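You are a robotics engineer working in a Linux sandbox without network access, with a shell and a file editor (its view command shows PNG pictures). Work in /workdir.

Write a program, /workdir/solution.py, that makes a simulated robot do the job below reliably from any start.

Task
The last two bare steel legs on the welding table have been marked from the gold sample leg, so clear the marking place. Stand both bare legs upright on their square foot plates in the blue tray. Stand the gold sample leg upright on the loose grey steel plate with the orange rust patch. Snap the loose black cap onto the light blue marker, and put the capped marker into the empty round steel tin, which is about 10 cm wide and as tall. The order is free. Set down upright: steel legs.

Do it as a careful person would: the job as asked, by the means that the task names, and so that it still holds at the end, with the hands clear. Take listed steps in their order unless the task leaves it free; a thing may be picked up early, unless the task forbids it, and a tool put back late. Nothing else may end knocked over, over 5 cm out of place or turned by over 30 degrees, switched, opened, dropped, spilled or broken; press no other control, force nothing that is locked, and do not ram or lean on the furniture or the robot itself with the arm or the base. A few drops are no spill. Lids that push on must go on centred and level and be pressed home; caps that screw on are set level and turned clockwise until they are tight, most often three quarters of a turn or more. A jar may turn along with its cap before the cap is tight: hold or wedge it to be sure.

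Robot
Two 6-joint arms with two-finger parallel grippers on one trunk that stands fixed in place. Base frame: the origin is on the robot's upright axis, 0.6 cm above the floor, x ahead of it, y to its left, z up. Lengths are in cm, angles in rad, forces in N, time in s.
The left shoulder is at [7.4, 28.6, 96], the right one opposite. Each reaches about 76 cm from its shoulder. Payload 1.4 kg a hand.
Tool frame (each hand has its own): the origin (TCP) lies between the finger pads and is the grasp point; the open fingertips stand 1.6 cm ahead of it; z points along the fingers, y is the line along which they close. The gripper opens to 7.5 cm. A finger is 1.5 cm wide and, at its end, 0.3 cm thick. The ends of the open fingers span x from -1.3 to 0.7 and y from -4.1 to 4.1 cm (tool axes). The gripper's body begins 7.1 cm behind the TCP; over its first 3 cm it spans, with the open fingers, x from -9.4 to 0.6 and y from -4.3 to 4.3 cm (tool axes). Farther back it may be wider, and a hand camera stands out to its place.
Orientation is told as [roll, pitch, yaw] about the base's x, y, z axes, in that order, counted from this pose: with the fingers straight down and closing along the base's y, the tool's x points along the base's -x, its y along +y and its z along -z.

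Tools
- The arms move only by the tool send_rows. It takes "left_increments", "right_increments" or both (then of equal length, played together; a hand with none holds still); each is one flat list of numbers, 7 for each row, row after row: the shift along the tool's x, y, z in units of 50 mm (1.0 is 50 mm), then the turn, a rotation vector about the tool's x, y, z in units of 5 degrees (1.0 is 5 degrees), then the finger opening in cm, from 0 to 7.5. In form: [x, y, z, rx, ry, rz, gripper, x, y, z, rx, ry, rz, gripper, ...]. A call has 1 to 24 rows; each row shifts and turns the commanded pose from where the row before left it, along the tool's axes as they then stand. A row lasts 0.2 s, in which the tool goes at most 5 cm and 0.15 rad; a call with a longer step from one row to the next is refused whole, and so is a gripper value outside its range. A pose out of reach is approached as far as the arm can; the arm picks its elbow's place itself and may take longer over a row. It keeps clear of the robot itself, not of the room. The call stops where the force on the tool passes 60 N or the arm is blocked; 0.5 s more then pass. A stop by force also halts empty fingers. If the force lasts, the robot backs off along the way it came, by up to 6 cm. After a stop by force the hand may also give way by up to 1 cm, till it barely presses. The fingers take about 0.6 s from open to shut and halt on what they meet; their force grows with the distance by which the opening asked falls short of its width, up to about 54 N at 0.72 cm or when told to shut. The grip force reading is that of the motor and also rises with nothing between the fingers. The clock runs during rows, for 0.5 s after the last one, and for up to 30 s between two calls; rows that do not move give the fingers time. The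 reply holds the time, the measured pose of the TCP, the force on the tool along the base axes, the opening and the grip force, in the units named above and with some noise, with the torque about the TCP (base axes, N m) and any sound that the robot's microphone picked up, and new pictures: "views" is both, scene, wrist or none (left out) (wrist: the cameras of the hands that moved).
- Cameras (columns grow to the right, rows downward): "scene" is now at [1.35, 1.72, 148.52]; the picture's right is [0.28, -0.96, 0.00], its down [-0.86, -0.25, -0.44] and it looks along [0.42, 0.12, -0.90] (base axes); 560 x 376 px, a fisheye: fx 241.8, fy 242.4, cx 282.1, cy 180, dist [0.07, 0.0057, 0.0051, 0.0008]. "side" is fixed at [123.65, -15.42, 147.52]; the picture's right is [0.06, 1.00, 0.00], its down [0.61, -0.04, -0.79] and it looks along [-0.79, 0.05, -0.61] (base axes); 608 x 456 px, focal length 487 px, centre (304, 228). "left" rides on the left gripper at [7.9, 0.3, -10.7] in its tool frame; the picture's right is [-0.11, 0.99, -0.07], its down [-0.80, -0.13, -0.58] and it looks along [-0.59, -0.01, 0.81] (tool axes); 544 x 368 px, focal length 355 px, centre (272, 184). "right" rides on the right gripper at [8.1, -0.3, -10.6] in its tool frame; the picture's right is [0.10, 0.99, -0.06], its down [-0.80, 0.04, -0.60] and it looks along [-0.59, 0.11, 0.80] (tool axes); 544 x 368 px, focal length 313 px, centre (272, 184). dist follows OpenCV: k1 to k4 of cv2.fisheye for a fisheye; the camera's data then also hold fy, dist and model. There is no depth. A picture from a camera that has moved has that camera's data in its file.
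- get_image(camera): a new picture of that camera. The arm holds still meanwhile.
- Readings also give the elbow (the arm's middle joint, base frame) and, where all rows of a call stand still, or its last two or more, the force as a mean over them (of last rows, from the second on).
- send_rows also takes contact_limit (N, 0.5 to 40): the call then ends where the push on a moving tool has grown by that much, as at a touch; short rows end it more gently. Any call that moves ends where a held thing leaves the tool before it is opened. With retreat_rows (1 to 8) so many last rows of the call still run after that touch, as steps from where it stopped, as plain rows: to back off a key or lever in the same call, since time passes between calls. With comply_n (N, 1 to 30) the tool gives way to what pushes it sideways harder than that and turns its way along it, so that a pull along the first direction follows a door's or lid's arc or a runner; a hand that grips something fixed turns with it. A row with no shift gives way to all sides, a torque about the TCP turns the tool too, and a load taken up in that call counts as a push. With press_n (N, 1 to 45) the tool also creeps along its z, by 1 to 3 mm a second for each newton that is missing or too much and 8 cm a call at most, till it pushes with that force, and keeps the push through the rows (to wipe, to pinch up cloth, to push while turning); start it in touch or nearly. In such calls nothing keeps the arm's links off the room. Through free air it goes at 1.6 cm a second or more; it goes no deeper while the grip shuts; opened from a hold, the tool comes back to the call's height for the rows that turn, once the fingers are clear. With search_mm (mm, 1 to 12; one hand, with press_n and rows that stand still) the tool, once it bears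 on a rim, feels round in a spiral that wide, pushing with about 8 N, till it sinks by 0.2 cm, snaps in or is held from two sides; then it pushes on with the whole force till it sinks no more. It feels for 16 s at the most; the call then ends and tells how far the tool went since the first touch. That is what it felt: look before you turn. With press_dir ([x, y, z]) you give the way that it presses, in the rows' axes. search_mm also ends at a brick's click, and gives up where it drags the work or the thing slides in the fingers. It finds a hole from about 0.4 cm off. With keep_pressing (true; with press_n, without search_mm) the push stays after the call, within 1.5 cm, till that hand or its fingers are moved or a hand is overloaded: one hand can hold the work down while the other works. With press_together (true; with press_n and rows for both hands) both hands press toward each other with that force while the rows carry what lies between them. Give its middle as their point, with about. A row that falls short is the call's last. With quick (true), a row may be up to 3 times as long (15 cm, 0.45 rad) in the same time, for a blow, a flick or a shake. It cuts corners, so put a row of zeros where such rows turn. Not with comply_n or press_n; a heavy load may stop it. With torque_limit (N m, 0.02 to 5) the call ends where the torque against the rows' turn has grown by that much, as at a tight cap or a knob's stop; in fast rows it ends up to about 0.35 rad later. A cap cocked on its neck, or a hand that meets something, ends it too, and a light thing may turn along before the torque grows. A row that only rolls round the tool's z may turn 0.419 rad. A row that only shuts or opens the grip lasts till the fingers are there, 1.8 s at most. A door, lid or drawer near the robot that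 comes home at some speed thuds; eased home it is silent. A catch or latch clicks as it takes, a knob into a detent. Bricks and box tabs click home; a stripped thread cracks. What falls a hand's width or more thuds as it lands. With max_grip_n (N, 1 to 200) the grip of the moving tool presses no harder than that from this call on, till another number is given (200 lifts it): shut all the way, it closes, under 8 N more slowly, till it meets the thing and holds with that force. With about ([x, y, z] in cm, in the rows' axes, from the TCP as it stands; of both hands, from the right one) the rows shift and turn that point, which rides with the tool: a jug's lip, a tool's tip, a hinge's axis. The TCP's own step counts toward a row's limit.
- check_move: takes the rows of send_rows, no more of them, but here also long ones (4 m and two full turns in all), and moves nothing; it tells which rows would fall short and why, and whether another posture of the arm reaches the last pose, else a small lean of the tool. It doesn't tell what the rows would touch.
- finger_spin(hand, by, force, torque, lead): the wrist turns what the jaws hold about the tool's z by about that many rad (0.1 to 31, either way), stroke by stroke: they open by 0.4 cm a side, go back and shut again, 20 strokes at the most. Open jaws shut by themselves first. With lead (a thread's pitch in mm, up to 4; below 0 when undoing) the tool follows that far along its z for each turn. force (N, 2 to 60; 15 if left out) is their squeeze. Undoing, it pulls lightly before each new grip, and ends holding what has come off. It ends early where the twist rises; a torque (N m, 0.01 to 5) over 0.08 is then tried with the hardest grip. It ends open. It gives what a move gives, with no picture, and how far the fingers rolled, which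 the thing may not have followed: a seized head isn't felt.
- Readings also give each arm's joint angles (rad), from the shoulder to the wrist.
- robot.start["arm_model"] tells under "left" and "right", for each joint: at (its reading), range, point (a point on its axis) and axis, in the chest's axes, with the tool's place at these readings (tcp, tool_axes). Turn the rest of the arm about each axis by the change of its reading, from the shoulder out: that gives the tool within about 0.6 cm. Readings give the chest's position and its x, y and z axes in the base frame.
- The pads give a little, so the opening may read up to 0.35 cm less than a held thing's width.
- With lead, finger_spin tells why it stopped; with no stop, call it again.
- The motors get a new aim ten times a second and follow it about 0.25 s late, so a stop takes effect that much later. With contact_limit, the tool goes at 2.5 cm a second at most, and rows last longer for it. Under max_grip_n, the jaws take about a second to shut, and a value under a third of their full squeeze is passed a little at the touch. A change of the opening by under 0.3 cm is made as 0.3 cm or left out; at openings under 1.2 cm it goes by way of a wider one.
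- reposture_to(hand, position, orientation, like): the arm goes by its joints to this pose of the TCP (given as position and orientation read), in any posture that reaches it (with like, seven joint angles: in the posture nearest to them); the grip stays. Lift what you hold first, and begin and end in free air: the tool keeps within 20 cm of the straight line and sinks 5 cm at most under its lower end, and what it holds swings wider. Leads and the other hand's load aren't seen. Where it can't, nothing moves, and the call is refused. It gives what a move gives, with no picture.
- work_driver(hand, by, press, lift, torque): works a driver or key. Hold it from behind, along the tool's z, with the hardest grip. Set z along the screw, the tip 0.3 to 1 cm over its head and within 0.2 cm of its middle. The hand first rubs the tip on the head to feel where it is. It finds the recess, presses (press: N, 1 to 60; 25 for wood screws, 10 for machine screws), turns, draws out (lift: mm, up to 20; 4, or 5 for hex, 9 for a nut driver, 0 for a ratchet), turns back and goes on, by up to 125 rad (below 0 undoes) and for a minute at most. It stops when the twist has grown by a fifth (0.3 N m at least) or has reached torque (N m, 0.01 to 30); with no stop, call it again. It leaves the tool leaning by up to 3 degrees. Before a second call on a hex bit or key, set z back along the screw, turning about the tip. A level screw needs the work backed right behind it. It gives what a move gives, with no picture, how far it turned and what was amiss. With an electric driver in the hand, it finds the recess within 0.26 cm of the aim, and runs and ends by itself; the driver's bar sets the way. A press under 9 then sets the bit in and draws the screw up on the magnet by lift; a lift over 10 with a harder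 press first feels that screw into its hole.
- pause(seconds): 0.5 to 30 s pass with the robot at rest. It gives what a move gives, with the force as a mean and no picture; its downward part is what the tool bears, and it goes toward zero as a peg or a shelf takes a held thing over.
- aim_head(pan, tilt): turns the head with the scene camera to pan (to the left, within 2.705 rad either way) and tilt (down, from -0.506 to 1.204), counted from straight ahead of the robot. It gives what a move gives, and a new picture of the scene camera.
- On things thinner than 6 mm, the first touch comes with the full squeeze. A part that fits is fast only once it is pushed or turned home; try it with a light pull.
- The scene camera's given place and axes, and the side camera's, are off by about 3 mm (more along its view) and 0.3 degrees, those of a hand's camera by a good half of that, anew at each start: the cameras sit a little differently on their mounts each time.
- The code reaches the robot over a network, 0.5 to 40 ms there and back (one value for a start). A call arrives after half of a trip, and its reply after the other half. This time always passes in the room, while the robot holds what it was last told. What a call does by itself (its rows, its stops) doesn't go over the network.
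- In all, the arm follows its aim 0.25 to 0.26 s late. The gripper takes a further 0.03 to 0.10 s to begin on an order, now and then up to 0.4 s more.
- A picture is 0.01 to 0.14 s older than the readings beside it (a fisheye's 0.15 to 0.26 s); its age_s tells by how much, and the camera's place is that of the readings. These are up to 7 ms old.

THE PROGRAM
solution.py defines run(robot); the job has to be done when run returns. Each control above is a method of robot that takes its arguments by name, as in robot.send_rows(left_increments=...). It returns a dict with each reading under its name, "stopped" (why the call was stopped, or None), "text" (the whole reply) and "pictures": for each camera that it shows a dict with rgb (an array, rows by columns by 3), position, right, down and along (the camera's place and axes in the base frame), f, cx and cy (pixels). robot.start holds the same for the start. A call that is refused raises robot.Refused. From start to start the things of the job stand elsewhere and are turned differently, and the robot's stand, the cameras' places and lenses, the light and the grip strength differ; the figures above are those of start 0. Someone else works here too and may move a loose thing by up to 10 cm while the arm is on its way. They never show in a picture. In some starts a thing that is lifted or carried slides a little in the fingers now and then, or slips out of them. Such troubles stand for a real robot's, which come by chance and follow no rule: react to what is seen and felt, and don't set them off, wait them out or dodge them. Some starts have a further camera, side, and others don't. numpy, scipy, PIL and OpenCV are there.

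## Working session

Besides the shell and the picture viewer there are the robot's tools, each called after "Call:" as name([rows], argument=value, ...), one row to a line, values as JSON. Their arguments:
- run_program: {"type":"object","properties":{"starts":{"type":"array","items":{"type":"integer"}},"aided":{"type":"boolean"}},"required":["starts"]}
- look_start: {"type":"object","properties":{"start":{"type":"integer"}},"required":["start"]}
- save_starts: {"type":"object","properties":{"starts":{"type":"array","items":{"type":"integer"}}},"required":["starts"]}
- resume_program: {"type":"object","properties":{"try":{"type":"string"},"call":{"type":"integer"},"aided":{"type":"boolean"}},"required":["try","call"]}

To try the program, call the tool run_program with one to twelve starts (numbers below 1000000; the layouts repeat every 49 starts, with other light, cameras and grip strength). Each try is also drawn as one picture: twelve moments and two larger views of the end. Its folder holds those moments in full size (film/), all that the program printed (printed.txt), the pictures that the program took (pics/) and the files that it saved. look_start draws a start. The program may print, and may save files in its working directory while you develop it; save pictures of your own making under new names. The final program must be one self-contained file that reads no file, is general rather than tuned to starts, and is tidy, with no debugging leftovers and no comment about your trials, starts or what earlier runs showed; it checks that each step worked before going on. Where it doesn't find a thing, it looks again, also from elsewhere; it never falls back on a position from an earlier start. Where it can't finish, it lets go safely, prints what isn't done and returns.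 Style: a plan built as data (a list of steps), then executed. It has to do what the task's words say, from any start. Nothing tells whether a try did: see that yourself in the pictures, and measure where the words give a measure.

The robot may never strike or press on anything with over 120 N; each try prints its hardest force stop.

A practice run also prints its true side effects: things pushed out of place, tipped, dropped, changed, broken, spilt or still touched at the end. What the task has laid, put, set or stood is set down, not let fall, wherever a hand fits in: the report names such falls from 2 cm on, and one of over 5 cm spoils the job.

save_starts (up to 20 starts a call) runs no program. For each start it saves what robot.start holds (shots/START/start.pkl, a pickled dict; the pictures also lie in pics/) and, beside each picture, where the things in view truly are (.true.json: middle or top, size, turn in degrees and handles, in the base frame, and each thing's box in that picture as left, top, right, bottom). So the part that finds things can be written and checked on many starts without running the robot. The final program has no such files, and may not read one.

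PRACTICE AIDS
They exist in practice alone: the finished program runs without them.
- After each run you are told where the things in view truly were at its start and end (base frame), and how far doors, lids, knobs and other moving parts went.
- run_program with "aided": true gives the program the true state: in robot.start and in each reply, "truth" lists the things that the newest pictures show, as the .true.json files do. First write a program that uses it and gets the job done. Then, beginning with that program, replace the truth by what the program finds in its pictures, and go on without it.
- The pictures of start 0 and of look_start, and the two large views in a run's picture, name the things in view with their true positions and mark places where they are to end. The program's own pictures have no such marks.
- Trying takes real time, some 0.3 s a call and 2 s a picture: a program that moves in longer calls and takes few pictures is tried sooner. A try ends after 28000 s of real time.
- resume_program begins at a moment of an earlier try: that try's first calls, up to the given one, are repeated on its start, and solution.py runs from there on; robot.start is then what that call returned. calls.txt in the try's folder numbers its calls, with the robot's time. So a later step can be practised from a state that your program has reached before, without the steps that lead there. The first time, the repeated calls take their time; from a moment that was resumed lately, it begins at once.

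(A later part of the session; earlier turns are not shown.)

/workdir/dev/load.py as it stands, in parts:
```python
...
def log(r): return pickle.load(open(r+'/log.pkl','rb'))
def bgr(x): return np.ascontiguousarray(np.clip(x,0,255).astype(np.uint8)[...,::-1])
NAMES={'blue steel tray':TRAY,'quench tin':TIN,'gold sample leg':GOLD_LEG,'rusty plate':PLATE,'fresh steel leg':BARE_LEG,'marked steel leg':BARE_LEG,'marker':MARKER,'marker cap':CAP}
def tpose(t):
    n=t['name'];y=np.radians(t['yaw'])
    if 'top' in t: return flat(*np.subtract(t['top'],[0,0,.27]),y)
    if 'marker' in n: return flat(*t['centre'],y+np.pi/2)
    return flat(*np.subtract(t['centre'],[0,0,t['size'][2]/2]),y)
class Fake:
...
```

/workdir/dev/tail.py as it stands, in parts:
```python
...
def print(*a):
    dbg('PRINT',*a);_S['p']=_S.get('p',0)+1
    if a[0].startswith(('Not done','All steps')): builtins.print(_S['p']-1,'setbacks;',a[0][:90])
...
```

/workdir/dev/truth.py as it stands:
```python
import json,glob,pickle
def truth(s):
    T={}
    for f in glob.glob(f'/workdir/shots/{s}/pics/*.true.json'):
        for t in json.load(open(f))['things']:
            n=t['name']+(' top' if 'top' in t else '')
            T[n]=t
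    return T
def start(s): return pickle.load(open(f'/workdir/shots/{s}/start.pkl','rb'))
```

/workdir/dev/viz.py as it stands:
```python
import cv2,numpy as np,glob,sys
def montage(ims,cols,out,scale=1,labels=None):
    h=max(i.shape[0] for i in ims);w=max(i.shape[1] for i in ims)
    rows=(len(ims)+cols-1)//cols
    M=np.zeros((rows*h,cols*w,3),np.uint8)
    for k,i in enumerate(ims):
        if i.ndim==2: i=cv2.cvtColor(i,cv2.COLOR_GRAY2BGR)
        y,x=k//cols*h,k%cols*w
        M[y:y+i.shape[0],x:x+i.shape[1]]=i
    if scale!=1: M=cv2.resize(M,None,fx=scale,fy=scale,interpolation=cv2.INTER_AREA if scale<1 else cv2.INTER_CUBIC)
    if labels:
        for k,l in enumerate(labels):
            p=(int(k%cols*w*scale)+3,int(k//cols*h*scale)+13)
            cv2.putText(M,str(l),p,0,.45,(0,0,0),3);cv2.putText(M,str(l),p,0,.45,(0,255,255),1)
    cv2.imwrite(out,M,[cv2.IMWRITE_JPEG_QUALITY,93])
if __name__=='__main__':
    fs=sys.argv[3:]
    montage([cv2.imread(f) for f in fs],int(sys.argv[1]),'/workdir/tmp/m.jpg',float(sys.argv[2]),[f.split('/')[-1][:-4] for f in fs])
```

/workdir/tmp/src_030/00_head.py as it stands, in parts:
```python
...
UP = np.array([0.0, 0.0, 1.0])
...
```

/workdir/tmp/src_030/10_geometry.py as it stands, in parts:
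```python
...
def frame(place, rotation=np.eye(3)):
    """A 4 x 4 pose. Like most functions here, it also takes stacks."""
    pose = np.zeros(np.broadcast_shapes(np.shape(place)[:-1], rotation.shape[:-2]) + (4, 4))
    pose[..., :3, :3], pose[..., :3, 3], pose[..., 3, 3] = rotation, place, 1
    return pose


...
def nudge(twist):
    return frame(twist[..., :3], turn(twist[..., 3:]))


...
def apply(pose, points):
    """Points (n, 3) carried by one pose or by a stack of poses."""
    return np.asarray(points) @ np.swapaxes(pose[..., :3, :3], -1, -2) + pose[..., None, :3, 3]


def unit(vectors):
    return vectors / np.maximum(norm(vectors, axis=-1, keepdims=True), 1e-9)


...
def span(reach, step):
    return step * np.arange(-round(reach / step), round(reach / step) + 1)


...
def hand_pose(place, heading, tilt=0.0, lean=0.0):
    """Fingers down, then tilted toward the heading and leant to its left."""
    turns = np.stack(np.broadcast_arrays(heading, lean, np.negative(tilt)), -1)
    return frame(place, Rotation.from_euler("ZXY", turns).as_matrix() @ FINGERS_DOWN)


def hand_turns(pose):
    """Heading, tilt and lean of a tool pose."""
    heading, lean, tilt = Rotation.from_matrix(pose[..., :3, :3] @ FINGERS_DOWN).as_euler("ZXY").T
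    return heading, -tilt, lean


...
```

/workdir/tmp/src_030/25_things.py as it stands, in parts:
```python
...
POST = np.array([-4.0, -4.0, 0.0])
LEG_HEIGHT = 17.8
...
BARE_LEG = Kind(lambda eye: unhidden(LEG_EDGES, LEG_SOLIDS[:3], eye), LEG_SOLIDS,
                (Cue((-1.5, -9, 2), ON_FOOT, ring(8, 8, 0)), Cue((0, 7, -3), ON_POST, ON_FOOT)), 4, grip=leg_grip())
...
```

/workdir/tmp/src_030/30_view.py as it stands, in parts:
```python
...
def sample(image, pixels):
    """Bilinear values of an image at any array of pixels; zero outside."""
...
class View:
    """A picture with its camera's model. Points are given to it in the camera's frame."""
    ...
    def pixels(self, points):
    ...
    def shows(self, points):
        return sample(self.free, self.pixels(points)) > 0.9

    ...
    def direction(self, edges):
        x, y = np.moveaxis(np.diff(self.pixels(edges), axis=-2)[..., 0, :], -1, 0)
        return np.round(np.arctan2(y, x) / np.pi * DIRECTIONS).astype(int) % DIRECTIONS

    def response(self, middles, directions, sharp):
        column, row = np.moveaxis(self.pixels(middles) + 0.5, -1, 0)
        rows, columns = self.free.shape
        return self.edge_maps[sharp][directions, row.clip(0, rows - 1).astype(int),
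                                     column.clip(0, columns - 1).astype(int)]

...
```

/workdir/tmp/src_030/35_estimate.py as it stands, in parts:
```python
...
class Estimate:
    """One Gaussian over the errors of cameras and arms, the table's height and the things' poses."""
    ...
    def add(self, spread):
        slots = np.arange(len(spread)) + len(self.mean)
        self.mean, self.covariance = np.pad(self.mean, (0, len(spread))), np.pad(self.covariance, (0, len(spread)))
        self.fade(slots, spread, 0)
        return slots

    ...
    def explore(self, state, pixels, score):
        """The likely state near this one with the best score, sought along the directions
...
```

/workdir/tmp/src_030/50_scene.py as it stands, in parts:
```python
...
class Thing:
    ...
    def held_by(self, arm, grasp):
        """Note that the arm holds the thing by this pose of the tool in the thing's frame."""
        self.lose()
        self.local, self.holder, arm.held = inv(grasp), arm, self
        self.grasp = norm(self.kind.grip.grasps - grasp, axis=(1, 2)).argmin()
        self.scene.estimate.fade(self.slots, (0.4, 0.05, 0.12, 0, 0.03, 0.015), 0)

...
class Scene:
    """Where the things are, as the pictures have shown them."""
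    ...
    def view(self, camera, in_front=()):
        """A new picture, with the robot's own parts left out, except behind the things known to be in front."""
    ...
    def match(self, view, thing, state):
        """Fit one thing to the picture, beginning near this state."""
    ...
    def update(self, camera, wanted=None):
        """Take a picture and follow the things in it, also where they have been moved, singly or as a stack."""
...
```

View /workdir/tmp/m.jpg

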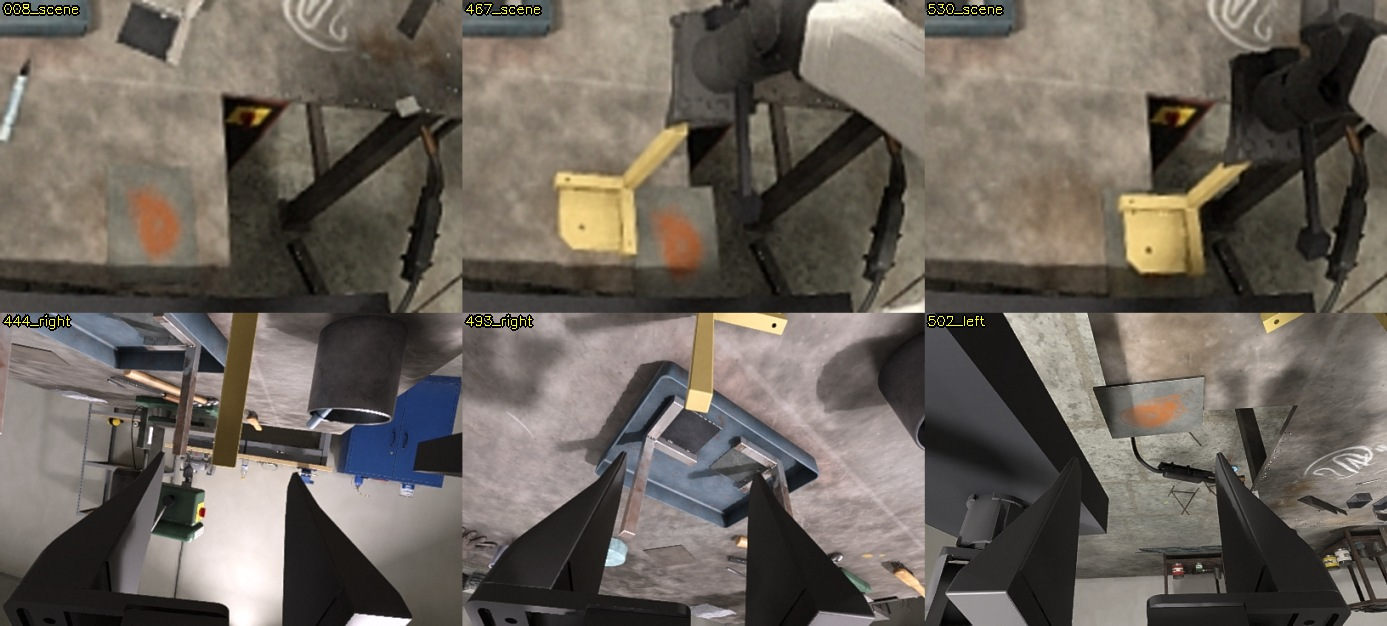

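```bash
cd /workdir && cat > solution.py <<'E'
def run(robot):
    for r in (robot.start, robot.get_image(camera="scene")):
        print(r.get("right_position"), r.get("right_finger_gap"), r.get("right_force"))
        for t in r.get("truth") or []:
            if t["name"] in ("gold sample leg", "rusty plate"):
                print(t["name"], t.get("centre"), t.get("yaw"), t.get("tilt"))
E
```

```text
(no output)
```

Call:
resume_program(try="031_start411", call=416, aided=true)

```text
start 411: the program ran to its end; ended at 1017 s after 1 calls; force stops 0; side effects: sample leg is still touched; picture: runs/032_start411/film.png
truly, at the start (base frame, cm): fresh steel leg middle [56.7, -23.6, 80.3], turned 68.0 degrees; blue steel tray top [65.2, 1.8, 71.6], turned -86.0 degrees; marked steel leg middle [58.5, 40.3, 80.3], turned -43.0 degrees; gold sample leg middle [77.3, -21.9, 80.3], turned 11.0 degrees; rusty plate middle [28.4, -21.6, 71.6], turned 1.0 degrees; marker middle [44.1, -4.5, 72.0], turned -104.0 degrees; quench tin middle [34.2, 10.8, 76.4], turned -27.0 degrees; marker cap middle [37.1, 1.9, 72.1], turned -93.0 degrees; tape scrap middle [46.4, -62.7, 71.6], its own corners [[44.8, -61.3, 71.4], [45.8, -64.7, 71.9], [48.1, -64.1, 71.9], [47.1, -60.7, 71.4]], 100% lying open
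truly, at the end (base frame, cm): fresh steel leg middle [62.5, -4.8, 80.7], turned 94.0 degrees; blue steel tray top [65.2, 1.8, 71.6], turned -86.0 degrees; marked steel leg middle [61.6, 7.5, 80.7], turned -85.0 degrees; gold sample leg middle [32.6, -16.1, 80.7], turned 85.0 degrees; rusty plate middle [27.0, -25.2, 71.6], turned -7.0 degrees; marker middle [35.7, 10.8, 78.1], turned 113.0 degrees; quench tin middle [34.6, 10.8, 76.4], turned -27.0 degrees; marker cap middle [32.8, 8.9, 73.9], turned -1.0 degrees; blue steel tray middle [65.2, 1.8, 73.4], turned -86.0 degrees
truly, parts that move: drill switch turns from 0 (shut) to 90 (open) degrees: 0 at the start, 0 to 0 on the way, 0 at the end; torch trigger slides from 0 (shut) to 5 (open) mm: -0 at the start, -0 to -0 on the way, -0 at the end; drill chuck turns from 0 (shut) to 360 (open) degrees: 0 at the start, 0 to 0 on the way, 0 at the end; drill feed lever turns from 0 (shut) to 150 (open) degrees: -0 at the start, -0 to -0 on the way, -0 at the end
[36.86, -21.72, 88.84] 1.57 [4.3, 2.0, -4.5]
gold sample leg [32.6, -16.1, 80.7] 85.0 5
rusty plate [27.0, -25.2, 71.6] -7.0 0
None None None
gold sample leg [32.6, -16.1, 80.7] 85.0 5
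rusty plate [27.0, -25.2, 71.6] -7.0 0
```

Call:
resume_program(try="031_start411", call=412, aided=true)

```text
start 411: the program ran to its end; ended at 1010 s after 1 calls; force stops 0; side effects: sample leg is still touched; picture: runs/033_start411/film.png
truly, at the start (base frame, cm): fresh steel leg middle [56.7, -23.6, 80.3], turned 68.0 degrees; blue steel tray top [65.2, 1.8, 71.6], turned -86.0 degrees; marked steel leg middle [58.5, 40.3, 80.3], turned -43.0 degrees; gold sample leg middle [77.3, -21.9, 80.3], turned 11.0 degrees; rusty plate middle [28.4, -21.6, 71.6], turned 1.0 degrees; marker middle [44.1, -4.5, 72.0], turned -104.0 degrees; quench tin middle [34.2, 10.8, 76.4], turned -27.0 degrees; marker cap middle [37.1, 1.9, 72.1], turned -93.0 degrees; tape scrap middle [46.4, -62.7, 71.6], its own corners [[44.8, -61.3, 71.4], [45.8, -64.7, 71.9], [48.1, -64.1, 71.9], [47.1, -60.7, 71.4]], 100% lying open
truly, at the end (base frame, cm): fresh steel leg middle [62.5, -4.8, 80.7], turned 94.0 degrees; blue steel tray top [65.2, 1.8, 71.6], turned -86.0 degrees; marked steel leg middle [61.6, 7.5, 80.7], turned -85.0 degrees; gold sample leg middle [41.3, -3.6, 82.1], turned 68.0 degrees; rusty plate middle [28.4, -21.6, 71.6], turned 1.0 degrees; marker middle [35.7, 10.8, 78.1], turned 113.0 degrees; quench tin middle [34.6, 10.8, 76.4], turned -27.0 degrees; marker cap middle [32.8, 8.9, 73.9], turned -1.0 degrees; blue steel tray middle [65.2, 1.8, 73.4], turned -86.0 degrees
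truly, parts that move: drill switch turns from 0 (shut) to 90 (open) degrees: 0 at the start, 0 to 0 on the way, 0 at the end; torch trigger slides from 0 (shut) to 5 (open) mm: -0 at the start, -0 to -0 on the way, -0 at the end; drill chuck turns from 0 (shut) to 360 (open) degrees: 0 at the start, 0 to 0 on the way, 0 at the end; drill feed lever turns from 0 (shut) to 150 (open) degrees: -0 at the start, -0 to -0 on the way, -0 at the end
[44.13, -9.39, 86.94] 1.57 [4.8, 2.9, -7.2]
gold sample leg [41.3, -3.6, 82.1] 68.0 1
rusty plate [28.4, -21.6, 71.6] 1.0 0
None None None
gold sample leg [41.3, -3.6, 82.1] 68.0 1
rusty plate [28.4, -21.6, 71.6] 1.0 0
```

```bash
cd /workdir && P=runs/031_start411/pics; python3 dev/viz.py 3 0.85 $P/448_right.png $P/466_right.png $P/529_right.png
```

```text
(no output)
```

View /workdir/tmp/m.jpg

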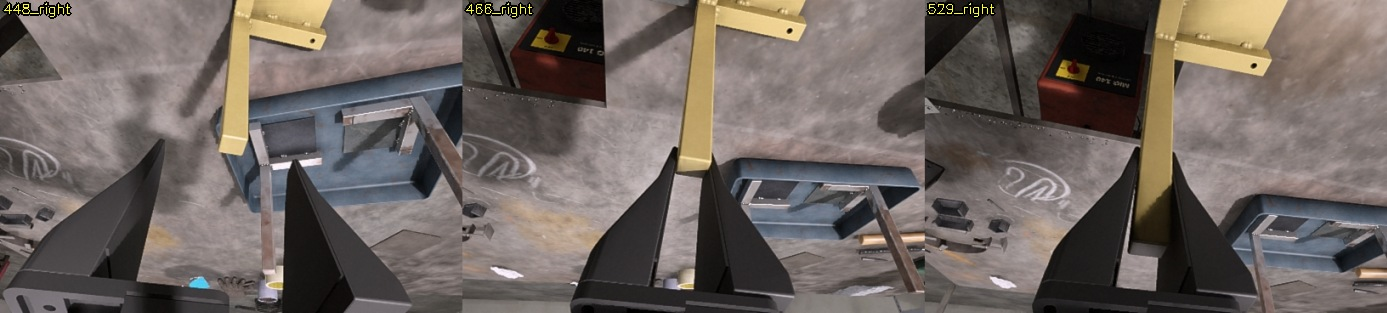

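```bash
cd /workdir && cp tmp/final_031.py solution.py && cat src/30_view.py src/35_estimate.py; cat dev/sub.py; sed -n 1,40p dev/t_seek.py; ls -d runs/0[12]*/log.pkl runs/030*/log.pkl | cut -c6-8 | uniq -c | tr '\n' ' '
```

```text
# ---------------------------------------------------------------- pictures

DIRECTIONS = 16


def sample(image, pixels):
    """Bilinear values of an image at any array of pixels; zero outside."""
    count = pixels.size // 2
    sheet = np.zeros((count // 256 + 1, 256, 2), np.float32)
    sheet.reshape(-1, 2)[:count] = pixels.reshape(-1, 2).clip(-9, 9999)
    values = cv2.remap(image, sheet, None, cv2.INTER_LINEAR).reshape(-1, *image.shape[2:])
    return values[:count].reshape(pixels.shape[:-1] + image.shape[2:])


def blurred(image, sigma):
    return cv2.GaussianBlur(image, (0, 0), sigma)


def told_pose(picture):
    axes = np.c_[picture["right"], picture["down"], picture["along"]]
    return frame(picture["position"], Rotation.from_matrix(axes).as_matrix())


class View:
    """A picture with its camera's model. Points are given to it in the camera's frame."""

    def __init__(self, camera, picture):
        self.camera, self.told_pose = camera, told_pose(picture)
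        self.focal = np.array([picture["f"], picture.get("fy", picture["f"])])
        self.centre = np.array([picture["cx"], picture["cy"]]) - 0.5
        self.fisheye = picture["dist"] if picture.get("model") == "fisheye" else None
        red, green, blue = cv2.split(np.log(np.asarray(picture["rgb"], np.float32) + 12))
        self.colour = cv2.merge([(red + green + blue) / 3, red - green, blue - green])
        self.table_colour = np.median(self.colour[::8, ::8], (0, 1))
        self.vivid = self.colour * np.float32([1, 2.5, 1.8])
        self.free = np.pad(np.ones(np.subtract(red.shape, 6), np.float32), 3)

    def pixels(self, points):
        if self.fisheye is None:
            gain = 1 / np.maximum(points[..., 2], 0.1)
        else:
            radius = np.hypot(points[..., 0], points[..., 1]) + 1e-9
            angle = np.arctan2(radius, points[..., 2])
            gain = angle * np.polyval([*self.fisheye[::-1], 1], angle * angle) / radius
        return points[..., :2] * gain[..., None] * self.focal + self.centre

    def mark(self, corners, free=0):
        """Leave out the part of the picture that a convex piece fills, or take it in again."""
        if corners[:, 2].min() > 1:
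            hull = cv2.convexHull(self.pixels(corners).round().astype(np.int32))
            cv2.fillConvexPoly(self.free, hull, free)

    def shows(self, points):
        return sample(self.free, self.pixels(points)) > 0.9

    @cached_property
    def edge_maps(self):
        """How much an edge of each direction stands out at each pixel: a broad map and a sharp one."""
        smooth = blurred(self.vivid, 0.7)
        right, down = cv2.Sobel(smooth, -1, 1, 0) / 8, cv2.Sobel(smooth, -1, 0, 1) / 8
        y, x = np.mgrid[-5:6, -5:6]
        maps = []
        for angle in np.arange(DIRECTIONS) * np.pi / DIRECTIONS:
            c, s = float(np.cos(angle)), float(np.sin(angle))
            streak = np.exp(-((x * c + y * s) / 3.5) ** 2 - ((y * c - x * s) / 0.8) ** 2)
            slope = cv2.filter2D(down * c - right * s, -1, streak / streak.sum())
            maps.append(np.einsum("ijk,ijk->ij", slope, slope))
        power = np.array(maps)
        strength = power / (power + 0.02 ** 2 + 0.5 * power.mean(0))
        broad = [blurred(cv2.dilate(layer, np.ones((3, 3))), 2) for layer in strength]
        return [np.array([(layer - cv2.blur(layer, (31, 31))) * self.free for layer in layers])
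                for layers in (broad, strength)]

    def direction(self, edges):
        x, y = np.moveaxis(np.diff(self.pixels(edges), axis=-2)[..., 0, :], -1, 0)
        return np.round(np.arctan2(y, x) / np.pi * DIRECTIONS).astype(int) % DIRECTIONS

    def response(self, middles, directions, sharp):
        column, row = np.moveaxis(self.pixels(middles) + 0.5, -1, 0)
        rows, columns = self.free.shape
        return self.edge_maps[sharp][directions, row.clip(0, rows - 1).astype(int),
                                     column.clip(0, columns - 1).astype(int)]

    def trace(self, edges, reach):
        """For each edge: its normal, how far along it the picture's edge lies, and how clear that is."""
        ends = self.pixels(edges)
        normals = unit(ends[:, 1] - ends[:, 0]) @ [[0, 1], [-1, 0]]
        points = ends[:, :1] + np.linspace(0.05, 0.95, 9)[:, None] * (ends[:, 1:] - ends[:, :1])
        offsets = span(reach + 1.5, 0.5)
        profiles = sample(self.vivid, points[:, :, None] + offsets[:, None] * normals[:, None, None]).mean(1)
        slopes = 2 * norm(ndimage.gaussian_filter1d(profiles, 1.1, 1, order=1), axis=-1)
        before, here, after = slopes[:, 2:-4], slopes[:, 3:-3], slopes[:, 4:-2]
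        shifts = offsets[3:-3] + 0.25 * np.clip((before - after) / np.minimum(before - 2 * here + after, -1e-9), -1, 1)
        clear = (here > before) * (here >= after) * here ** 2 / (
            here ** 2 + 0.02 ** 2 + 0.1 * here.max(1, keepdims=True) ** 2)
        best = np.arange(len(edges)), np.argmax(clear * np.exp(-(shifts / reach) ** 2), 1)
        return normals, shifts[best], clear[best] * (sample(self.free, points).mean(1) > 0.7)

    def level(self, points, measure, part):
        """The quantile of a measure of colour over each set of points; NaN where too few show."""
        pixels = self.pixels(points)
        shown = sample(self.free, pixels) > 0.9
        values = np.sort(np.where(shown, measure(sample(self.colour, pixels)), np.nan))
        level = np.take_along_axis(values, (part * shown.sum(-1, keepdims=True)).astype(int), -1)[..., 0]
        return np.where(shown.mean(-1) > 0.3, level, np.nan)

    def likeness(self, kind, poses):
        """How well the colours speak for a thing of this kind at each pose, up to 1."""
        scores = []
        for cue in kind.cues:
            marked, plain = (self.level(apply(poses, points), lambda colour: colour @ cue.tint, part)
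                             for points, part in ((cue.marked, 0.35), (cue.plain, cue.part)))
            scores.append(np.nan_to_num(marked - plain, nan=0.3).clip(-0.5, 1))
        return (np.mean(scores, 0) + np.min(scores, 0)) / 2

    def taper(self, pose):
        """How much more the shading changes toward the -x end of a cap at this pose than toward the other."""
        _, y, z = inv(pose)[:3, 3]
        bands = np.linspace((-1.9, 1.4, -1.0, 0.3), (-1.4, 1.9, -0.3, 1.0), 6).T
        x, angle = grid(bands.ravel(), np.arctan2(z, y) + span(0.75, 0.15)).T
        skin = np.c_[x, 0.7 * np.cos(angle), 0.7 * np.sin(angle)]
        outer, inner = sample(self.colour, self.pixels(apply(pose, skin)))[:, 0].reshape(2, 2, 6, -1).mean(2)
        behind, ahead = np.log(abs(outer - inner).mean(1) + 0.01)
        return behind - ahead

    def light_blue_in(self, pose):
        """How clearly the mouth of a tin at this pose shows a spot that is both lighter and bluer than the rest."""
        mouth = grid(span(4.2, 0.2), span(4.2, 0.2), [TIN_HEIGHT])
        colour = sample(blurred(self.colour, 1.5), self.pixels(apply(pose, mouth[norm(mouth[:, :2], axis=1) < 4.2])))
        brightness, red, blue = (colour - np.median(colour, 0)).T
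        return np.quantile(np.minimum(brightness / 0.5, (blue - red) / 0.1), 0.99)

    def strangeness(self, colour):
        """How unlike the table a colour is, lit or in shade."""
        brightness, red, blue = np.moveaxis(colour - self.table_colour, -1, 0)
        return norm([(brightness + 0.15) / 0.7, red / 0.09, blue / 0.11], axis=0)

    def scan(self, kind, camera, places, yaws, sharp):
        """For each yaw, the score and pose of the best of these neighbouring places."""
        to_camera, middle, trials = inv(camera), places.mean(0), []
        shifts = (places - middle) @ camera[:3, :3]
        for pose in flat(*middle, yaws):
            edges = apply(to_camera @ pose, kind.outline((inv(pose) @ camera)[:3, 3]))
            poses = shifted(to_camera @ pose, shifts)
            strange = self.level(apply(poses, kind.cues[0].plain), self.strangeness, 0.6)
            responses = self.response(edges.mean(1) + shifts[:, None], self.direction(edges), sharp)
            scores = (responses.sum(-1) / max(len(edges), 1) + 0.3 * self.likeness(kind, poses)
                      - 0.2 * (np.nan_to_num(strange, nan=1).clip(0.7, 2) - 0.7))
            trials.append((scores.max(), camera @ poses[scores.argmax()]))
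        return trials


# ---------------------------------------------------------------- what isn't known exactly

class Estimate:
    """One Gaussian over the errors of cameras and arms, the table's height and the things' poses."""

    def __init__(self):
        self.mean, self.covariance = np.zeros(0), np.zeros((0, 0))

    def add(self, spread):
        slots = np.arange(len(spread)) + len(self.mean)
        self.mean, self.covariance = np.pad(self.mean, (0, len(spread))), np.pad(self.covariance, (0, len(spread)))
        self.fade(slots, spread, 0)
        return slots

    def fade(self, slots, spread, kept):
        """Keep only this part of what is known about the slots."""
        self.mean[slots] *= kept
        self.covariance[slots] *= kept
        self.covariance[:, slots] *= kept
        self.loosen(slots, np.multiply(spread, np.sqrt(1 - kept ** 2)))

    def loosen(self, slots, spread):
        self.covariance[slots, slots] += np.square(spread)

    def slopes(self, function, state):
        """Derivatives of a function of stacked states; the first axis runs over the state."""
        return (function(state + 1e-5 * np.eye(len(state))) - function(state)) / 1e-5

    def weigh(self, state, rows, misses):
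        """Mean and covariance given measurements of unit noise that are linear round the state."""
        shared = self.covariance @ rows.T
        gain = np.linalg.solve(rows @ shared + np.eye(len(rows)), shared.T).T
        covariance = self.covariance - gain @ shared.T
        return self.mean + gain @ (misses + rows @ (state - self.mean)), (covariance + covariance.T) / 2

    def impose(self, function, noise):
        """Take in that a function of the state is zero within this noise."""
        rows = self.slopes(function, self.mean).T
        self.mean, self.covariance = self.weigh(self.mean, rows / noise, -function(self.mean) / noise)

    def explore(self, state, pixels, score):
        """The likely state near this one with the best score, sought along the directions
        that move the pixels most."""
        values, vectors = np.linalg.eigh(self.covariance)
        root = vectors * np.sqrt(values.clip(0))
        motion = self.slopes(pixels, state).reshape(len(state), -1).T @ root
        _, sizes, axes = np.linalg.svd(motion / np.sqrt(len(motion) / 2), full_matrices=False)
        sizes, axes = sizes[:6], axes[:6] @ root.T
        chance = np.random.default_rng(0)
        count = int(np.clip(60 * np.prod(np.maximum(sizes / 2, 1)), 300, 9000))
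        trials = 1.4 * chance.normal(size=(count, len(sizes)))
        for step in (3, 2, 1.5, 1, 0.5, 0):
            merits = score(state + trials @ axes, step < 2) - 0.25 * dot(trials, trials)
            best = trials[np.argsort(-merits)[:24]]
            trials = best + np.minimum(step / sizes, 0.7) * chance.normal(size=(20,) + best.shape)
            trials = np.vstack([best, *trials])
        return state + best[0] @ axes
def sub(f,a,b):
    f='/workdir/'+f;s=open(f).read();assert s.count(a)==1,(f,a,s.count(a));open(f,'w').write(s.replace(a,b))
def method(f,name,new):
    """replace a def (any indent) by new text"""
    import re
    f='/workdir/'+f;L=open(f).read().split('\n')
    idx=[i for i,l in enumerate(L) if re.match(r'\s*(def|class) %s\b'%name,l)];assert len(idx)==1,(name,idx)
    i=idx[0];ind=len(L[i])-len(L[i].lstrip());j=i+1
    while j<len(L) and (not L[j].strip() or len(L[j])-len(L[j].lstrip())>ind): j+=1
    while not L[j-1].strip(): j-=1
    if not new.strip(): j+=1
    open(f,'w').write('\n'.join(L[:i]+(new.strip('\n').split('\n') if new.strip() else [])+L[j:]))
exec(open('/workdir/dev/load.py').read())
def scene_at(L,i,skip=()):
    T={}
    for n,k,x in L[:i+1]:
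        for t in x.get('truth') or []:
            if t['name'] in NAMES: T[t['name']]=tpose(t)
    F=Fake(L[0][2]);sc=Scene(F,NAMES);sc.face=lambda p:None
    z=T['quench tin'][2,3];sc.estimate.impose(lambda s:s[...,sc.height]+72-z,.3)
    for n,k,x in L[:i+1]: F.reading.update(x)
    for n,t in sc.things.items():
        if n in T and n not in skip: t.rests(T[n],.4);t.sure=True
    v=sc.view(L[i][1]['camera']);sc.check(v);return sc,v,T
if __name__=='__main__':
    L=log('runs/'+sys.argv[1]);name=sys.argv[2];ims=[]
    for i in map(int,sys.argv[3:]):
        sc,v,T=scene_at(L,i,[name]);t=sc.things[name];o=[]
        for s,p in sc.guesses(v,t,T[name][:3,3]+(8,0,0),22,[])[:3]+[(9,T[name])]:
            t.rests(p,1.0);m=sc.match(v,t,sc.estimate.mean)
            o.append('s%.2f e%.1f/%d -> %d%% %.2f like %.2f'%(s,*perr(p,T[name],t.kind),100*m.shown,m.merit,v.likeness(t.kind,sc.relative(v,t,m.mean))))
        print(i,' | '.join(o));m.believe();ims.append(overlay(sc,v,L[i][2]['pictures'][v.camera]['rgb'],[t]))
    montage(ims,3,'tmp/m.jpg',.8)
     12 010       2 011       1 012      12 013       5 014      12 017       1 018       3 019       4 020       4 021      12 022       6 023       4 024      12 025      10 026      12 027      12 028      12 030 
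```

```bash
cd /workdir && cat dev/load.py; export OPENBLAS_NUM_THREADS=1; cat > dev/held_data.py <<'E'
exec(open('/workdir/dev/load.py').read())
import re,glob
LEGS=['fresh steel leg','marked steel leg','gold sample leg'];D=[]
for d in sorted(glob.glob('runs/02[2-8]_*')+glob.glob('runs/030_*')):
    try: L=log(d)
    except Exception: continue
    G={}
    for l in open(d+'/out.txt'):
        m=re.match(r'\[(\d+) .*(left|right) fingers 0 .*at \[(.*?)\] htl \[(.*?)\]',l)
        if m: G[int(m[1])]=(m[2],hand_pose(np.array(m[3].split(),float),*np.array(m[4].split(),float)))
    R={};T={};H={}
    for i,(n,k,r) in enumerate(L):
        R.update(r)
        for t in r.get('truth') or []:
            if t['name'] in LEGS: T[t['name']]=t
        if i in G and T:
            s,p=G[i];nm=min(T,key=lambda n:norm(apply(tpose(T[n]),[POST+15*UP])[0]-p[:3,3]))
            if norm(apply(tpose(T[nm]),[POST+15*UP])[0]-p[:3,3])<3.5:
                g=inv(tpose(T[nm]))@p;A=BARE_LEG.grip.grasps
                H[s]=(nm,A[norm((A-g)*(1,1,1,.1),axis=(1,2)).argmin()],R[s+'_position'][2]-T[nm]['centre'][2],i)
        for s in list(H):
            if not .8<R[s+'_finger_gap']<2.6: del H[s]
        if n=='get_image' and k['camera'] in H:
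            s=k['camera'];nm,g,z0,i0=H[s]
            D.append(dict(tag='%s_%s_%d'%(d[5:8],d[14:],i),hold=(d,i0),start=L[0][2],reading=dict(R),side=s,name=nm,grasp=g,slide=R[s+'_position'][2]-T[nm]['centre'][2]-z0,tilt=T[nm]['tilt']))
pickle.dump(D,open('tmp/held.pkl','wb'))
print(len(D));print([(x['tag'],round(x['slide'],1),x['tilt']) for x in D if abs(x['slide'])>.8 or x['tilt']>6])
print(np.unique([round(float(hand_turns(x['grasp'])[1]),1) for x in D],return_counts=True))
E
python3 dev/held_data.py; ls -la tmp/held.pkl
```

```text
import glob,sys,pickle,time,json,os
sys.path.insert(0,'/workdir/dev')
for _f in sorted(glob.glob('/workdir/src/*.py')): exec(compile(open(_f).read(),_f,'exec'))
from viz import montage
from truth import truth,start
np.set_printoptions(precision=2,suppress=True,linewidth=200)
def jac(K,a):
    M=K.pose(a);o=[]
    for i in range(6):
        b=a.copy();b[i]+=1e-4;N=K.pose(b)
        o.append(np.r_[(N-M)[:3,3]/100,turn_vector(N[:3,:3]@M[:3,:3].T)]/1e-4)
    return np.array(o).T
def runs(pat): return sorted(glob.glob(f'/workdir/runs/{pat}'),key=lambda f:(f.split('/')[-1][:3],int(f.split('start')[-1].split('_')[0])))
def log(r): return pickle.load(open(r+'/log.pkl','rb'))
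def bgr(x): return np.ascontiguousarray(np.clip(x,0,255).astype(np.uint8)[...,::-1])
NAMES={'blue steel tray':TRAY,'quench tin':TIN,'gold sample leg':GOLD_LEG,'rusty plate':PLATE,'fresh steel leg':BARE_LEG,'marked steel leg':BARE_LEG,'marker':MARKER,'marker cap':CAP}
def tpose(t):
    n=t['name'];y=np.radians(t['yaw'])
    if 'top' in t: return flat(*np.subtract(t['top'],[0,0,.27]),y)
    if 'marker' in n: return flat(*t['centre'],y+np.pi/2)
    return flat(*np.subtract(t['centre'],[0,0,t['size'][2]/2]),y)
class Fake:
    def __init__(s,st): s.reading=dict(st)
    def call(s,n,**k): return s.reading
def perr(A,B,kind): return norm((A-B)[:2,3]),abs(np.degrees(wrap(yaw_of(A)-yaw_of(B),kind.period)))*(kind.period>1)
def overlay(sc,v,rgb,things,S=1,cols=None):
    im=bgr(rgb);im[v.free<.5]=im[v.free<.5]//2+np.uint8([40,0,40]);im=cv2.resize(im,None,fx=S,fy=S,interpolation=cv2.INTER_CUBIC)
    for t in things:
        e=sc.edges(v,t,sc.estimate.mean)[0]
        for q in v.pixels(apply(sc.relative(v,t,sc.estimate.mean),e)):
            q=q*.7+q.mean(0)*.3
            if abs(q).max()<2000: cv2.line(im,*[tuple(x) for x in np.round(((q+.5)*S-.5)*16).astype(int)],cols[t] if cols else (0,255,0),1,cv2.LINE_AA,4)
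    return im
196
[('022_196_289', -0.9, 0), ('022_202_146', 1.2, 0), ('022_208_302', 1.4, 5), ('022_221_146', 1.3, 2), ('022_241_62', 1.4, 1), ('025_256_333', 2.8, 3), ('025_260_96', 1.6, 5), ('025_266_101', 1.3, 3), ('026_268_64', 0.9, 1), ('026_269_127', 1.0, 1), ('026_271_127', 1.0, 4), ('026_275_305', 2.2, 1), ('026_276_130', 0.9, 2), ('027_301_67', 1.1, 1), ('027_301_117', 1.0, 2), ('027_302_63', 1.7, 3), ('027_304_85', 0.9, 1), ('027_304_157', 1.4, 2), ('027_328_158', 1.0, 5), ('027_328_351', 1.0, 4), ('027_329_278', -0.8, 1), ('028_332_143', 0.9, 2), ('028_334_317', 4.3, 16), ('028_336_154', 1.4, 3), ('028_338_76', 0.8, 1), ('028_341_112', 0.9, 2), ('028_341_267', 1.5, 5), ('028_342_62', 1.1, 2), ('030_346_62', 0.9, 2), ('030_349_106', 2.0, 3), ('030_352_108', 1.2, 2), ('030_352_267', 0.9, 1), ('030_355_68', 1.8, 4), ('030_356_87', 1.4, 4), ('030_356_132', 0.9, 3), ('030_358_61', 0.9, 4), ('030_360_85', 0.8, 1), ('030_360_125', 1.2, 3), ('030_360_288', 1.0, 3)]
(array([0.3, 0.5, 0.6, 0.8, 0.9, 1. , 1.2, 1.3, 1.4, 1.5]), array([27,  9, 26, 23, 38, 31, 23, 12,  1,  6]))
-rw-r--r-- 1 agent agent 294606279 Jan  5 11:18 tmp/held.pkl
```

```bash
cd /workdir && export OPENBLAS_NUM_THREADS=1; cat > dev/t_slide.py <<'E'
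exec(open('/workdir/dev/load.py').read())
D=pickle.load(open('tmp/held.pkl','rb'))
def measure(sc,view,leg,bias=.15,dbg=None):
    to_camera=inv(leg.holder.camera)
    edges=leg.kind.outline(inv(to_camera@leg.local)[:3,3])
    edges=edges[view.near(apply(to_camera@leg.local,edges.mean(1)))]
    directions=view.direction(apply(to_camera@leg.local,edges))
    hold=Estimate();hold.add((0.3,0.15,0.3,0.01,0.04,0.01,2.0))
    def middles(states): return apply(to_camera@nudge(states[...,:6])@leg.local@frame(-states[...,6:]*UP),edges.mean(1))
    def score(states,sharp):
        p=middles(states);return (view.response(p,directions,sharp)-bias*view.shows(p)).sum(-1)
    s=hold.explore(hold.mean,lambda states:view.pixels(middles(states)),score)
    if dbg is not None: dbg[:]=[view.pixels(middles(s)),score(s[None],True)[0],s]
    return s[6]
View.near=lambda v,p:(abs(v.pixels(p)-v.centre)<v.centre+30).all(-1)
def setup(x):
    F=Fake(x['start']);sc=Scene(F,NAMES);F.reading.update(x['reading']);leg=sc.things[x['name']];leg.held_by(sc.arms[x['side']],x['grasp'])
    return sc,sc.view(x['side']),leg
def pic(x,v,P):
    im=bgr(x['reading']['pictures'][x['side']]['rgb']);im[v.free<.5]=im[v.free<.5]*.8+np.float32([25,0,25])
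    for q in P: cv2.circle(im,tuple(int(a) for a in q.clip(-99,999).round()),2,(0,255,0),-1)
    return im
if __name__=='__main__':
    O=[];t0=time.time()
    for x in D:
        sc,v,leg=setup(x);d=[];a=measure(sc,v,leg,dbg=d)
        leg.local=leg.local@frame(2.5*UP);b=measure(sc,v,leg)-2.5
        O.append((x['slide'],a,b,d[1],float(hand_turns(x['grasp'])[1]),x['grasp'][2,3]));cv2.imwrite('tmp/sl_%s.jpg'%x['tag'],pic(x,v,d[0]))
        if abs(a)>.9 or abs(a-b)>.6 or x['slide']>1.9: print(x['tag'],np.array(O[-1]))
    O=np.array(O);print(np.quantile(O[:,1],[.05,.25,.5,.75,.95]),(time.time()-t0)/len(D))
E
python3 dev/t_slide.py | tail -70
```

```text
027_302_108 [ 0.18  0.59 -2.91  3.03  1.2  13.8 ]
027_302_266 [-0.74  0.64 -0.6   4.39  0.9  13.8 ]
027_304_157 [ 1.35  0.53 -2.62  2.37  1.35 13.8 ]
027_304_364 [ 0.11 -0.08 -1.6   3.79  0.6  13.8 ]
027_304_438 [ 0.09  0.65 -1.09  6.29  0.3  13.8 ]
027_308_77 [ 0.45 -1.07 -2.51  3.18  0.9  13.8 ]
027_308_119 [ 0.37  3.12 -2.94  4.55  1.2  13.8 ]
027_308_610 [-0.12 -0.1  -3.07  3.02  0.6  13.8 ]
027_328_113 [ 0.62  0.13 -1.31  2.05  1.05 13.8 ]
027_328_158 [ 1.    0.32 -1.16  2.87  1.05 13.8 ]
027_328_351 [ 1.01 -0.17 -0.87  3.77  0.75 13.8 ]
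027_329_60 [ 0.79  0.17 -1.29  7.01  1.05 13.8 ]
027_329_106 [ 0.72  2.96 -2.7   2.93  1.05 13.8 ]
027_329_278 [-0.85  0.78 -3.45  6.44  1.05 13.8 ]
027_330_65 [ 0.39 -0.49 -1.2   5.9   0.9  13.8 ]
027_330_106 [ 0.24  0.14 -3.04  4.17  1.05 13.8 ]
028_305_139 [ 0.73  0.64 -1.99  3.2   1.2  13.8 ]
028_321_98 [ 0.45  0.16 -3.    5.46  1.05 13.8 ]
028_321_387 [-0.55  3.41  0.17  8.76  0.6  13.8 ]
028_331_111 [ 0.49  0.3  -1.36  4.6   0.9  13.8 ]
028_332_143 [ 0.9   0.21 -2.95  2.32  1.2  13.8 ]
028_332_203 [ 0.31  0.32 -2.91  2.49  1.2  13.8 ]
028_332_407 [ 0.12 -1.3  -1.27  3.8   0.6  13.8 ]
028_334_64 [ 0.3  -0.31 -1.    7.49  0.45 13.8 ]
028_334_129 [ 0.3  -0.52 -2.19  3.87  0.9  13.8 ]
028_334_317 [ 4.31  1.63 -1.34  4.32  0.9  13.8 ]
028_335_93 [ 0.13  0.25 -3.04  5.7   0.6  13.8 ]
028_335_305 [-0.18  1.7   0.09  9.64  0.3  13.8 ]
028_336_108 [ 0.43  0.03 -3.01  8.08  0.6  13.8 ]
028_336_154 [ 1.35  0.28 -1.59  2.42  0.9  13.8 ]
028_336_361 [-0.55  0.17 -2.17  2.85  1.05 13.8 ]
028_338_76 [ 0.82 -0.45 -3.68  4.26  0.9  13.8 ]
028_338_124 [ 0.5  -0.26 -3.67  3.35  0.75 13.8 ]
028_338_291 [-0.13  0.21 -1.02  4.59  1.2  13.8 ]
028_340_160 [ 0.02  0.18 -1.5   5.51  1.2  15.6 ]
028_340_321 [-0.13  2.77 -3.21  4.19  1.05 15.6 ]
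028_341_112 [ 0.94  0.11 -2.35  3.06  1.05 13.8 ]
028_341_267 [ 1.54  3.49  1.54 11.44  0.3  13.8 ]
028_342_62 [ 1.13  0.18 -2.94  2.34  1.2  13.8 ]
028_342_104 [ 0.48 -0.06 -3.05  5.38  1.05 13.8 ]
030_343_85 [ 0.79  0.54 -1.59  2.17  0.9  13.8 ]
030_343_133 [ 0.31 -0.46 -1.09  5.44  0.6  13.8 ]
030_343_327 [ 0.55  3.55 -2.91  4.39  0.75 15.6 ]
030_344_73 [ 0.77 -0.07 -3.82  4.25  0.75 13.8 ]
030_344_120 [-0.07  0.6  -1.32  3.16  0.9  13.8 ]
030_344_383 [-0.54 -0.12 -1.44  5.28  0.45 13.8 ]
030_346_62 [ 0.86  2.66 -2.9   2.95  1.35 15.6 ]
030_346_106 [ 0.79 -0.11 -1.35  2.43  1.05 13.8 ]
030_346_268 [-0.43  0.07 -3.12  3.38  0.9  13.8 ]
030_349_106 [ 2.02  0.62 -2.58  2.35  1.5  15.6 ]
030_349_152 [ 0.61  2.14 -1.03  2.22  1.35 15.6 ]
030_349_316 [-0.16 -1.15 -2.15  3.68  0.9  13.8 ]
030_352_68 [ 0.49 -0.21 -1.43  6.66  1.2  13.8 ]
030_352_267 [ 0.86  0.26 -2.21  2.41  1.2  13.8 ]
030_355_68 [ 1.85  0.55 -2.24  4.81  1.05 13.8 ]
030_356_87 [ 1.43  1.26 -1.36  4.46  1.2  13.8 ]
030_356_132 [ 0.94  0.28 -2.61  4.1   0.9  13.8 ]
030_358_61 [ 0.86 -0.97 -1.76  6.82  1.05 13.8 ]
030_358_102 [ 0.66 -0.02 -2.77  2.84  0.9  13.8 ]
030_358_331 [ 0.08  0.55 -0.09  6.17  0.3  13.8 ]
030_359_73 [ 0.39 -1.06 -2.64  3.5   0.9  13.8 ]
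030_359_129 [ 0.01 -1.31 -2.33  3.04  1.2  13.8 ]
030_359_509 [ 0.69  0.71 -3.91  7.78  0.6  13.8 ]
030_360_85 [ 0.83  0.59 -3.23  3.15  1.5  13.8 ]
030_360_125 [ 1.23  1.81  0.69  9.5   0.6  13.8 ]
030_360_288 [ 1.03 -0.74 -3.96  9.09  0.75 13.8 ]
030_361_107 [ 0.54  0.24 -2.57  2.68  1.2  13.8 ]
030_361_327 [-0.27 -0.82 -2.45  5.24  1.2  13.8 ]
030_370_146 [ 0.58  0.66 -2.45  2.75  1.05 13.8 ]
[-1.03 -0.1   0.16  0.49  2.03] 0.170826717298858
```

```bash
cd /workdir && python3 dev/viz.py 4 0.66 $(for t in 027_308_119 027_329_106 028_321_387 028_334_317 028_340_321 028_341_267 030_343_327 030_346_62 030_349_152 030_359_129 030_360_85 030_358_102; do echo tmp/sl_$t.jpg; done)
```

```text
(no output)
```

View /workdir/tmp/m.jpg

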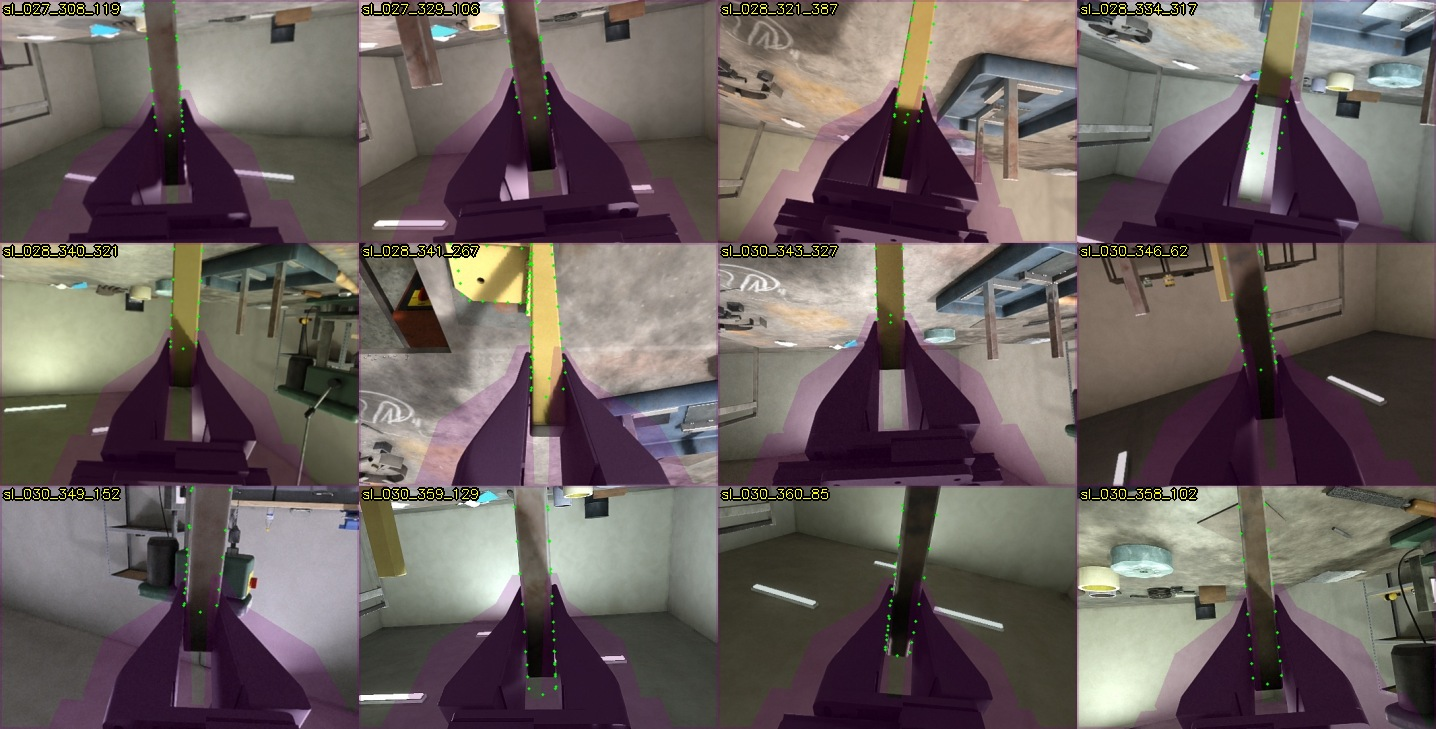

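```bash
cd /workdir && export OPENBLAS_NUM_THREADS=1; cat > dev/t_slide.py <<'E'
exec(open('/workdir/dev/load.py').read())
D=pickle.load(open('tmp/held.pkl','rb'))
def prof(view,pose):
    eye=inv(pose)[:3,3]
    toward=unit((eye-POST)*(1,1,0))
    slides=np.arange(-1.5,5.5,.04)
    ends=POST+np.outer(LEG_HEIGHT-slides,UP)+np.outer(np.tanh(LEG_HEIGHT-slides-eye[2]),.8*toward)
    px=view.pixels(apply(pose,ends[:,None]+np.outer(span(.4,.1),np.cross(toward,UP))))
    sl=np.median(ndimage.gaussian_filter1d(sample(view.vivid,px),1.2,0,order=1),1)
    return slides,sl,px
def pick(slides,sl):
    st=norm(sl,axis=1)-.7*sl[:,0]
    st=st*(slides>-.9)*(1+2*(slides<.9))
    i=st.argmax();return slides[i],st[slides<.9].max(),st[slides>1.2].max(),i
O=[]
for x in D:
    F=Fake(x['start']);sc=Scene(F,NAMES);rgb=x['reading']['pictures'][x['side']];v=View(x['side'],rgb)
    pose=inv(sc.arms[x['side']].camera)@inv(x['grasp'])
    s,sl,px=prof(v,pose);a=pick(s,sl);b=pick(*prof(v,pose@frame(2*UP))[:2])
    O.append((x['slide'],a[0],b[0]-2,a[1],a[2],float(hand_turns(x['grasp'])[1]),x['grasp'][2,3]))
    im=bgr(rgb['rgb'])
    for q in px[a[3]]: cv2.circle(im,tuple(int(a) for a in q.clip(-99,999).round()),1,(0,255,0),-1)
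    for q in px[37,[0,-1]]: cv2.circle(im,tuple(int(a) for a in q.clip(-99,999).round()),2,(0,0,255),-1)
    cv2.imwrite('tmp/sl_%s.jpg'%x['tag'],im[:,150:400])
    if abs(a[0])>.7 or a[1]<2*a[2] or x['slide']>1.9 or (abs(a[0]-b[0]+2)>.6 and x['grasp'][2,3]>15): print(x['tag'],np.array(O[-1]))
O=np.array(O);print(np.quantile(O[:,1],[.01,.05,.25,.5,.75,.95]),(abs(O[:,1]-O[:,2])<.6).mean(),(O[:,6]>15).sum())
E
python3 dev/t_slide.py | tee tmp/o.txt | tail -50;  python3 dev/viz.py 8 0.7 $(grep ^0 tmp/o.txt | head -24 | awk '{print "tmp/sl_"$1".jpg"}')
```

```text
022_208_66 [ 0.77 -0.78 -0.78  1.86  0.02  1.05 13.8 ]
022_208_302 [ 1.38  0.7  -2.18  2.65  0.12  0.3  13.8 ]
025_256_333 [ 2.83  0.86 -1.74  1.89  0.34  0.6  13.8 ]
025_260_96 [ 1.58  1.02  1.02  0.06  0.02  1.05 13.8 ]
025_273_148 [-0.01 -0.74 -0.74  0.67  0.06  1.5  13.8 ]
026_271_329 [ 0.51  0.74  0.74  2.37  0.13  0.3  13.8 ]
026_275_305 [ 2.18  2.9  -2.9   0.26  0.32  0.3  13.8 ]
027_296_174 [ 0.23 -0.86 -1.7   1.44  0.02  0.9  13.8 ]
027_302_63 [ 1.73  1.26 -2.66  0.02  0.58  1.35 13.8 ]
027_328_351 [ 1.01  0.82  0.82  2.89  0.07  0.75 13.8 ]
028_334_317 [ 4.31  4.14 -2.9   0.1   0.54  0.9  13.8 ]
028_341_267 [ 1.54 -0.86 -0.86  1.47  0.37  0.3  13.8 ]
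030_349_106 [ 2.02  0.86  0.86  1.66  0.07  1.5  15.6 ]
030_352_267 [ 0.86  1.3   1.3   0.25  0.76  1.2  13.8 ]
030_356_87 [ 1.43  1.3   1.3   0.19  0.6   1.2  13.8 ]
030_360_85 [ 0.83  0.86  0.86  1.04  0.05  1.5  13.8 ]
030_360_288 [ 1.03  0.86  0.9   2.17  0.04  0.75 13.8 ]
[-0.78 -0.54 -0.14  0.06  0.26  0.83] 0.6275510204081632 8
```

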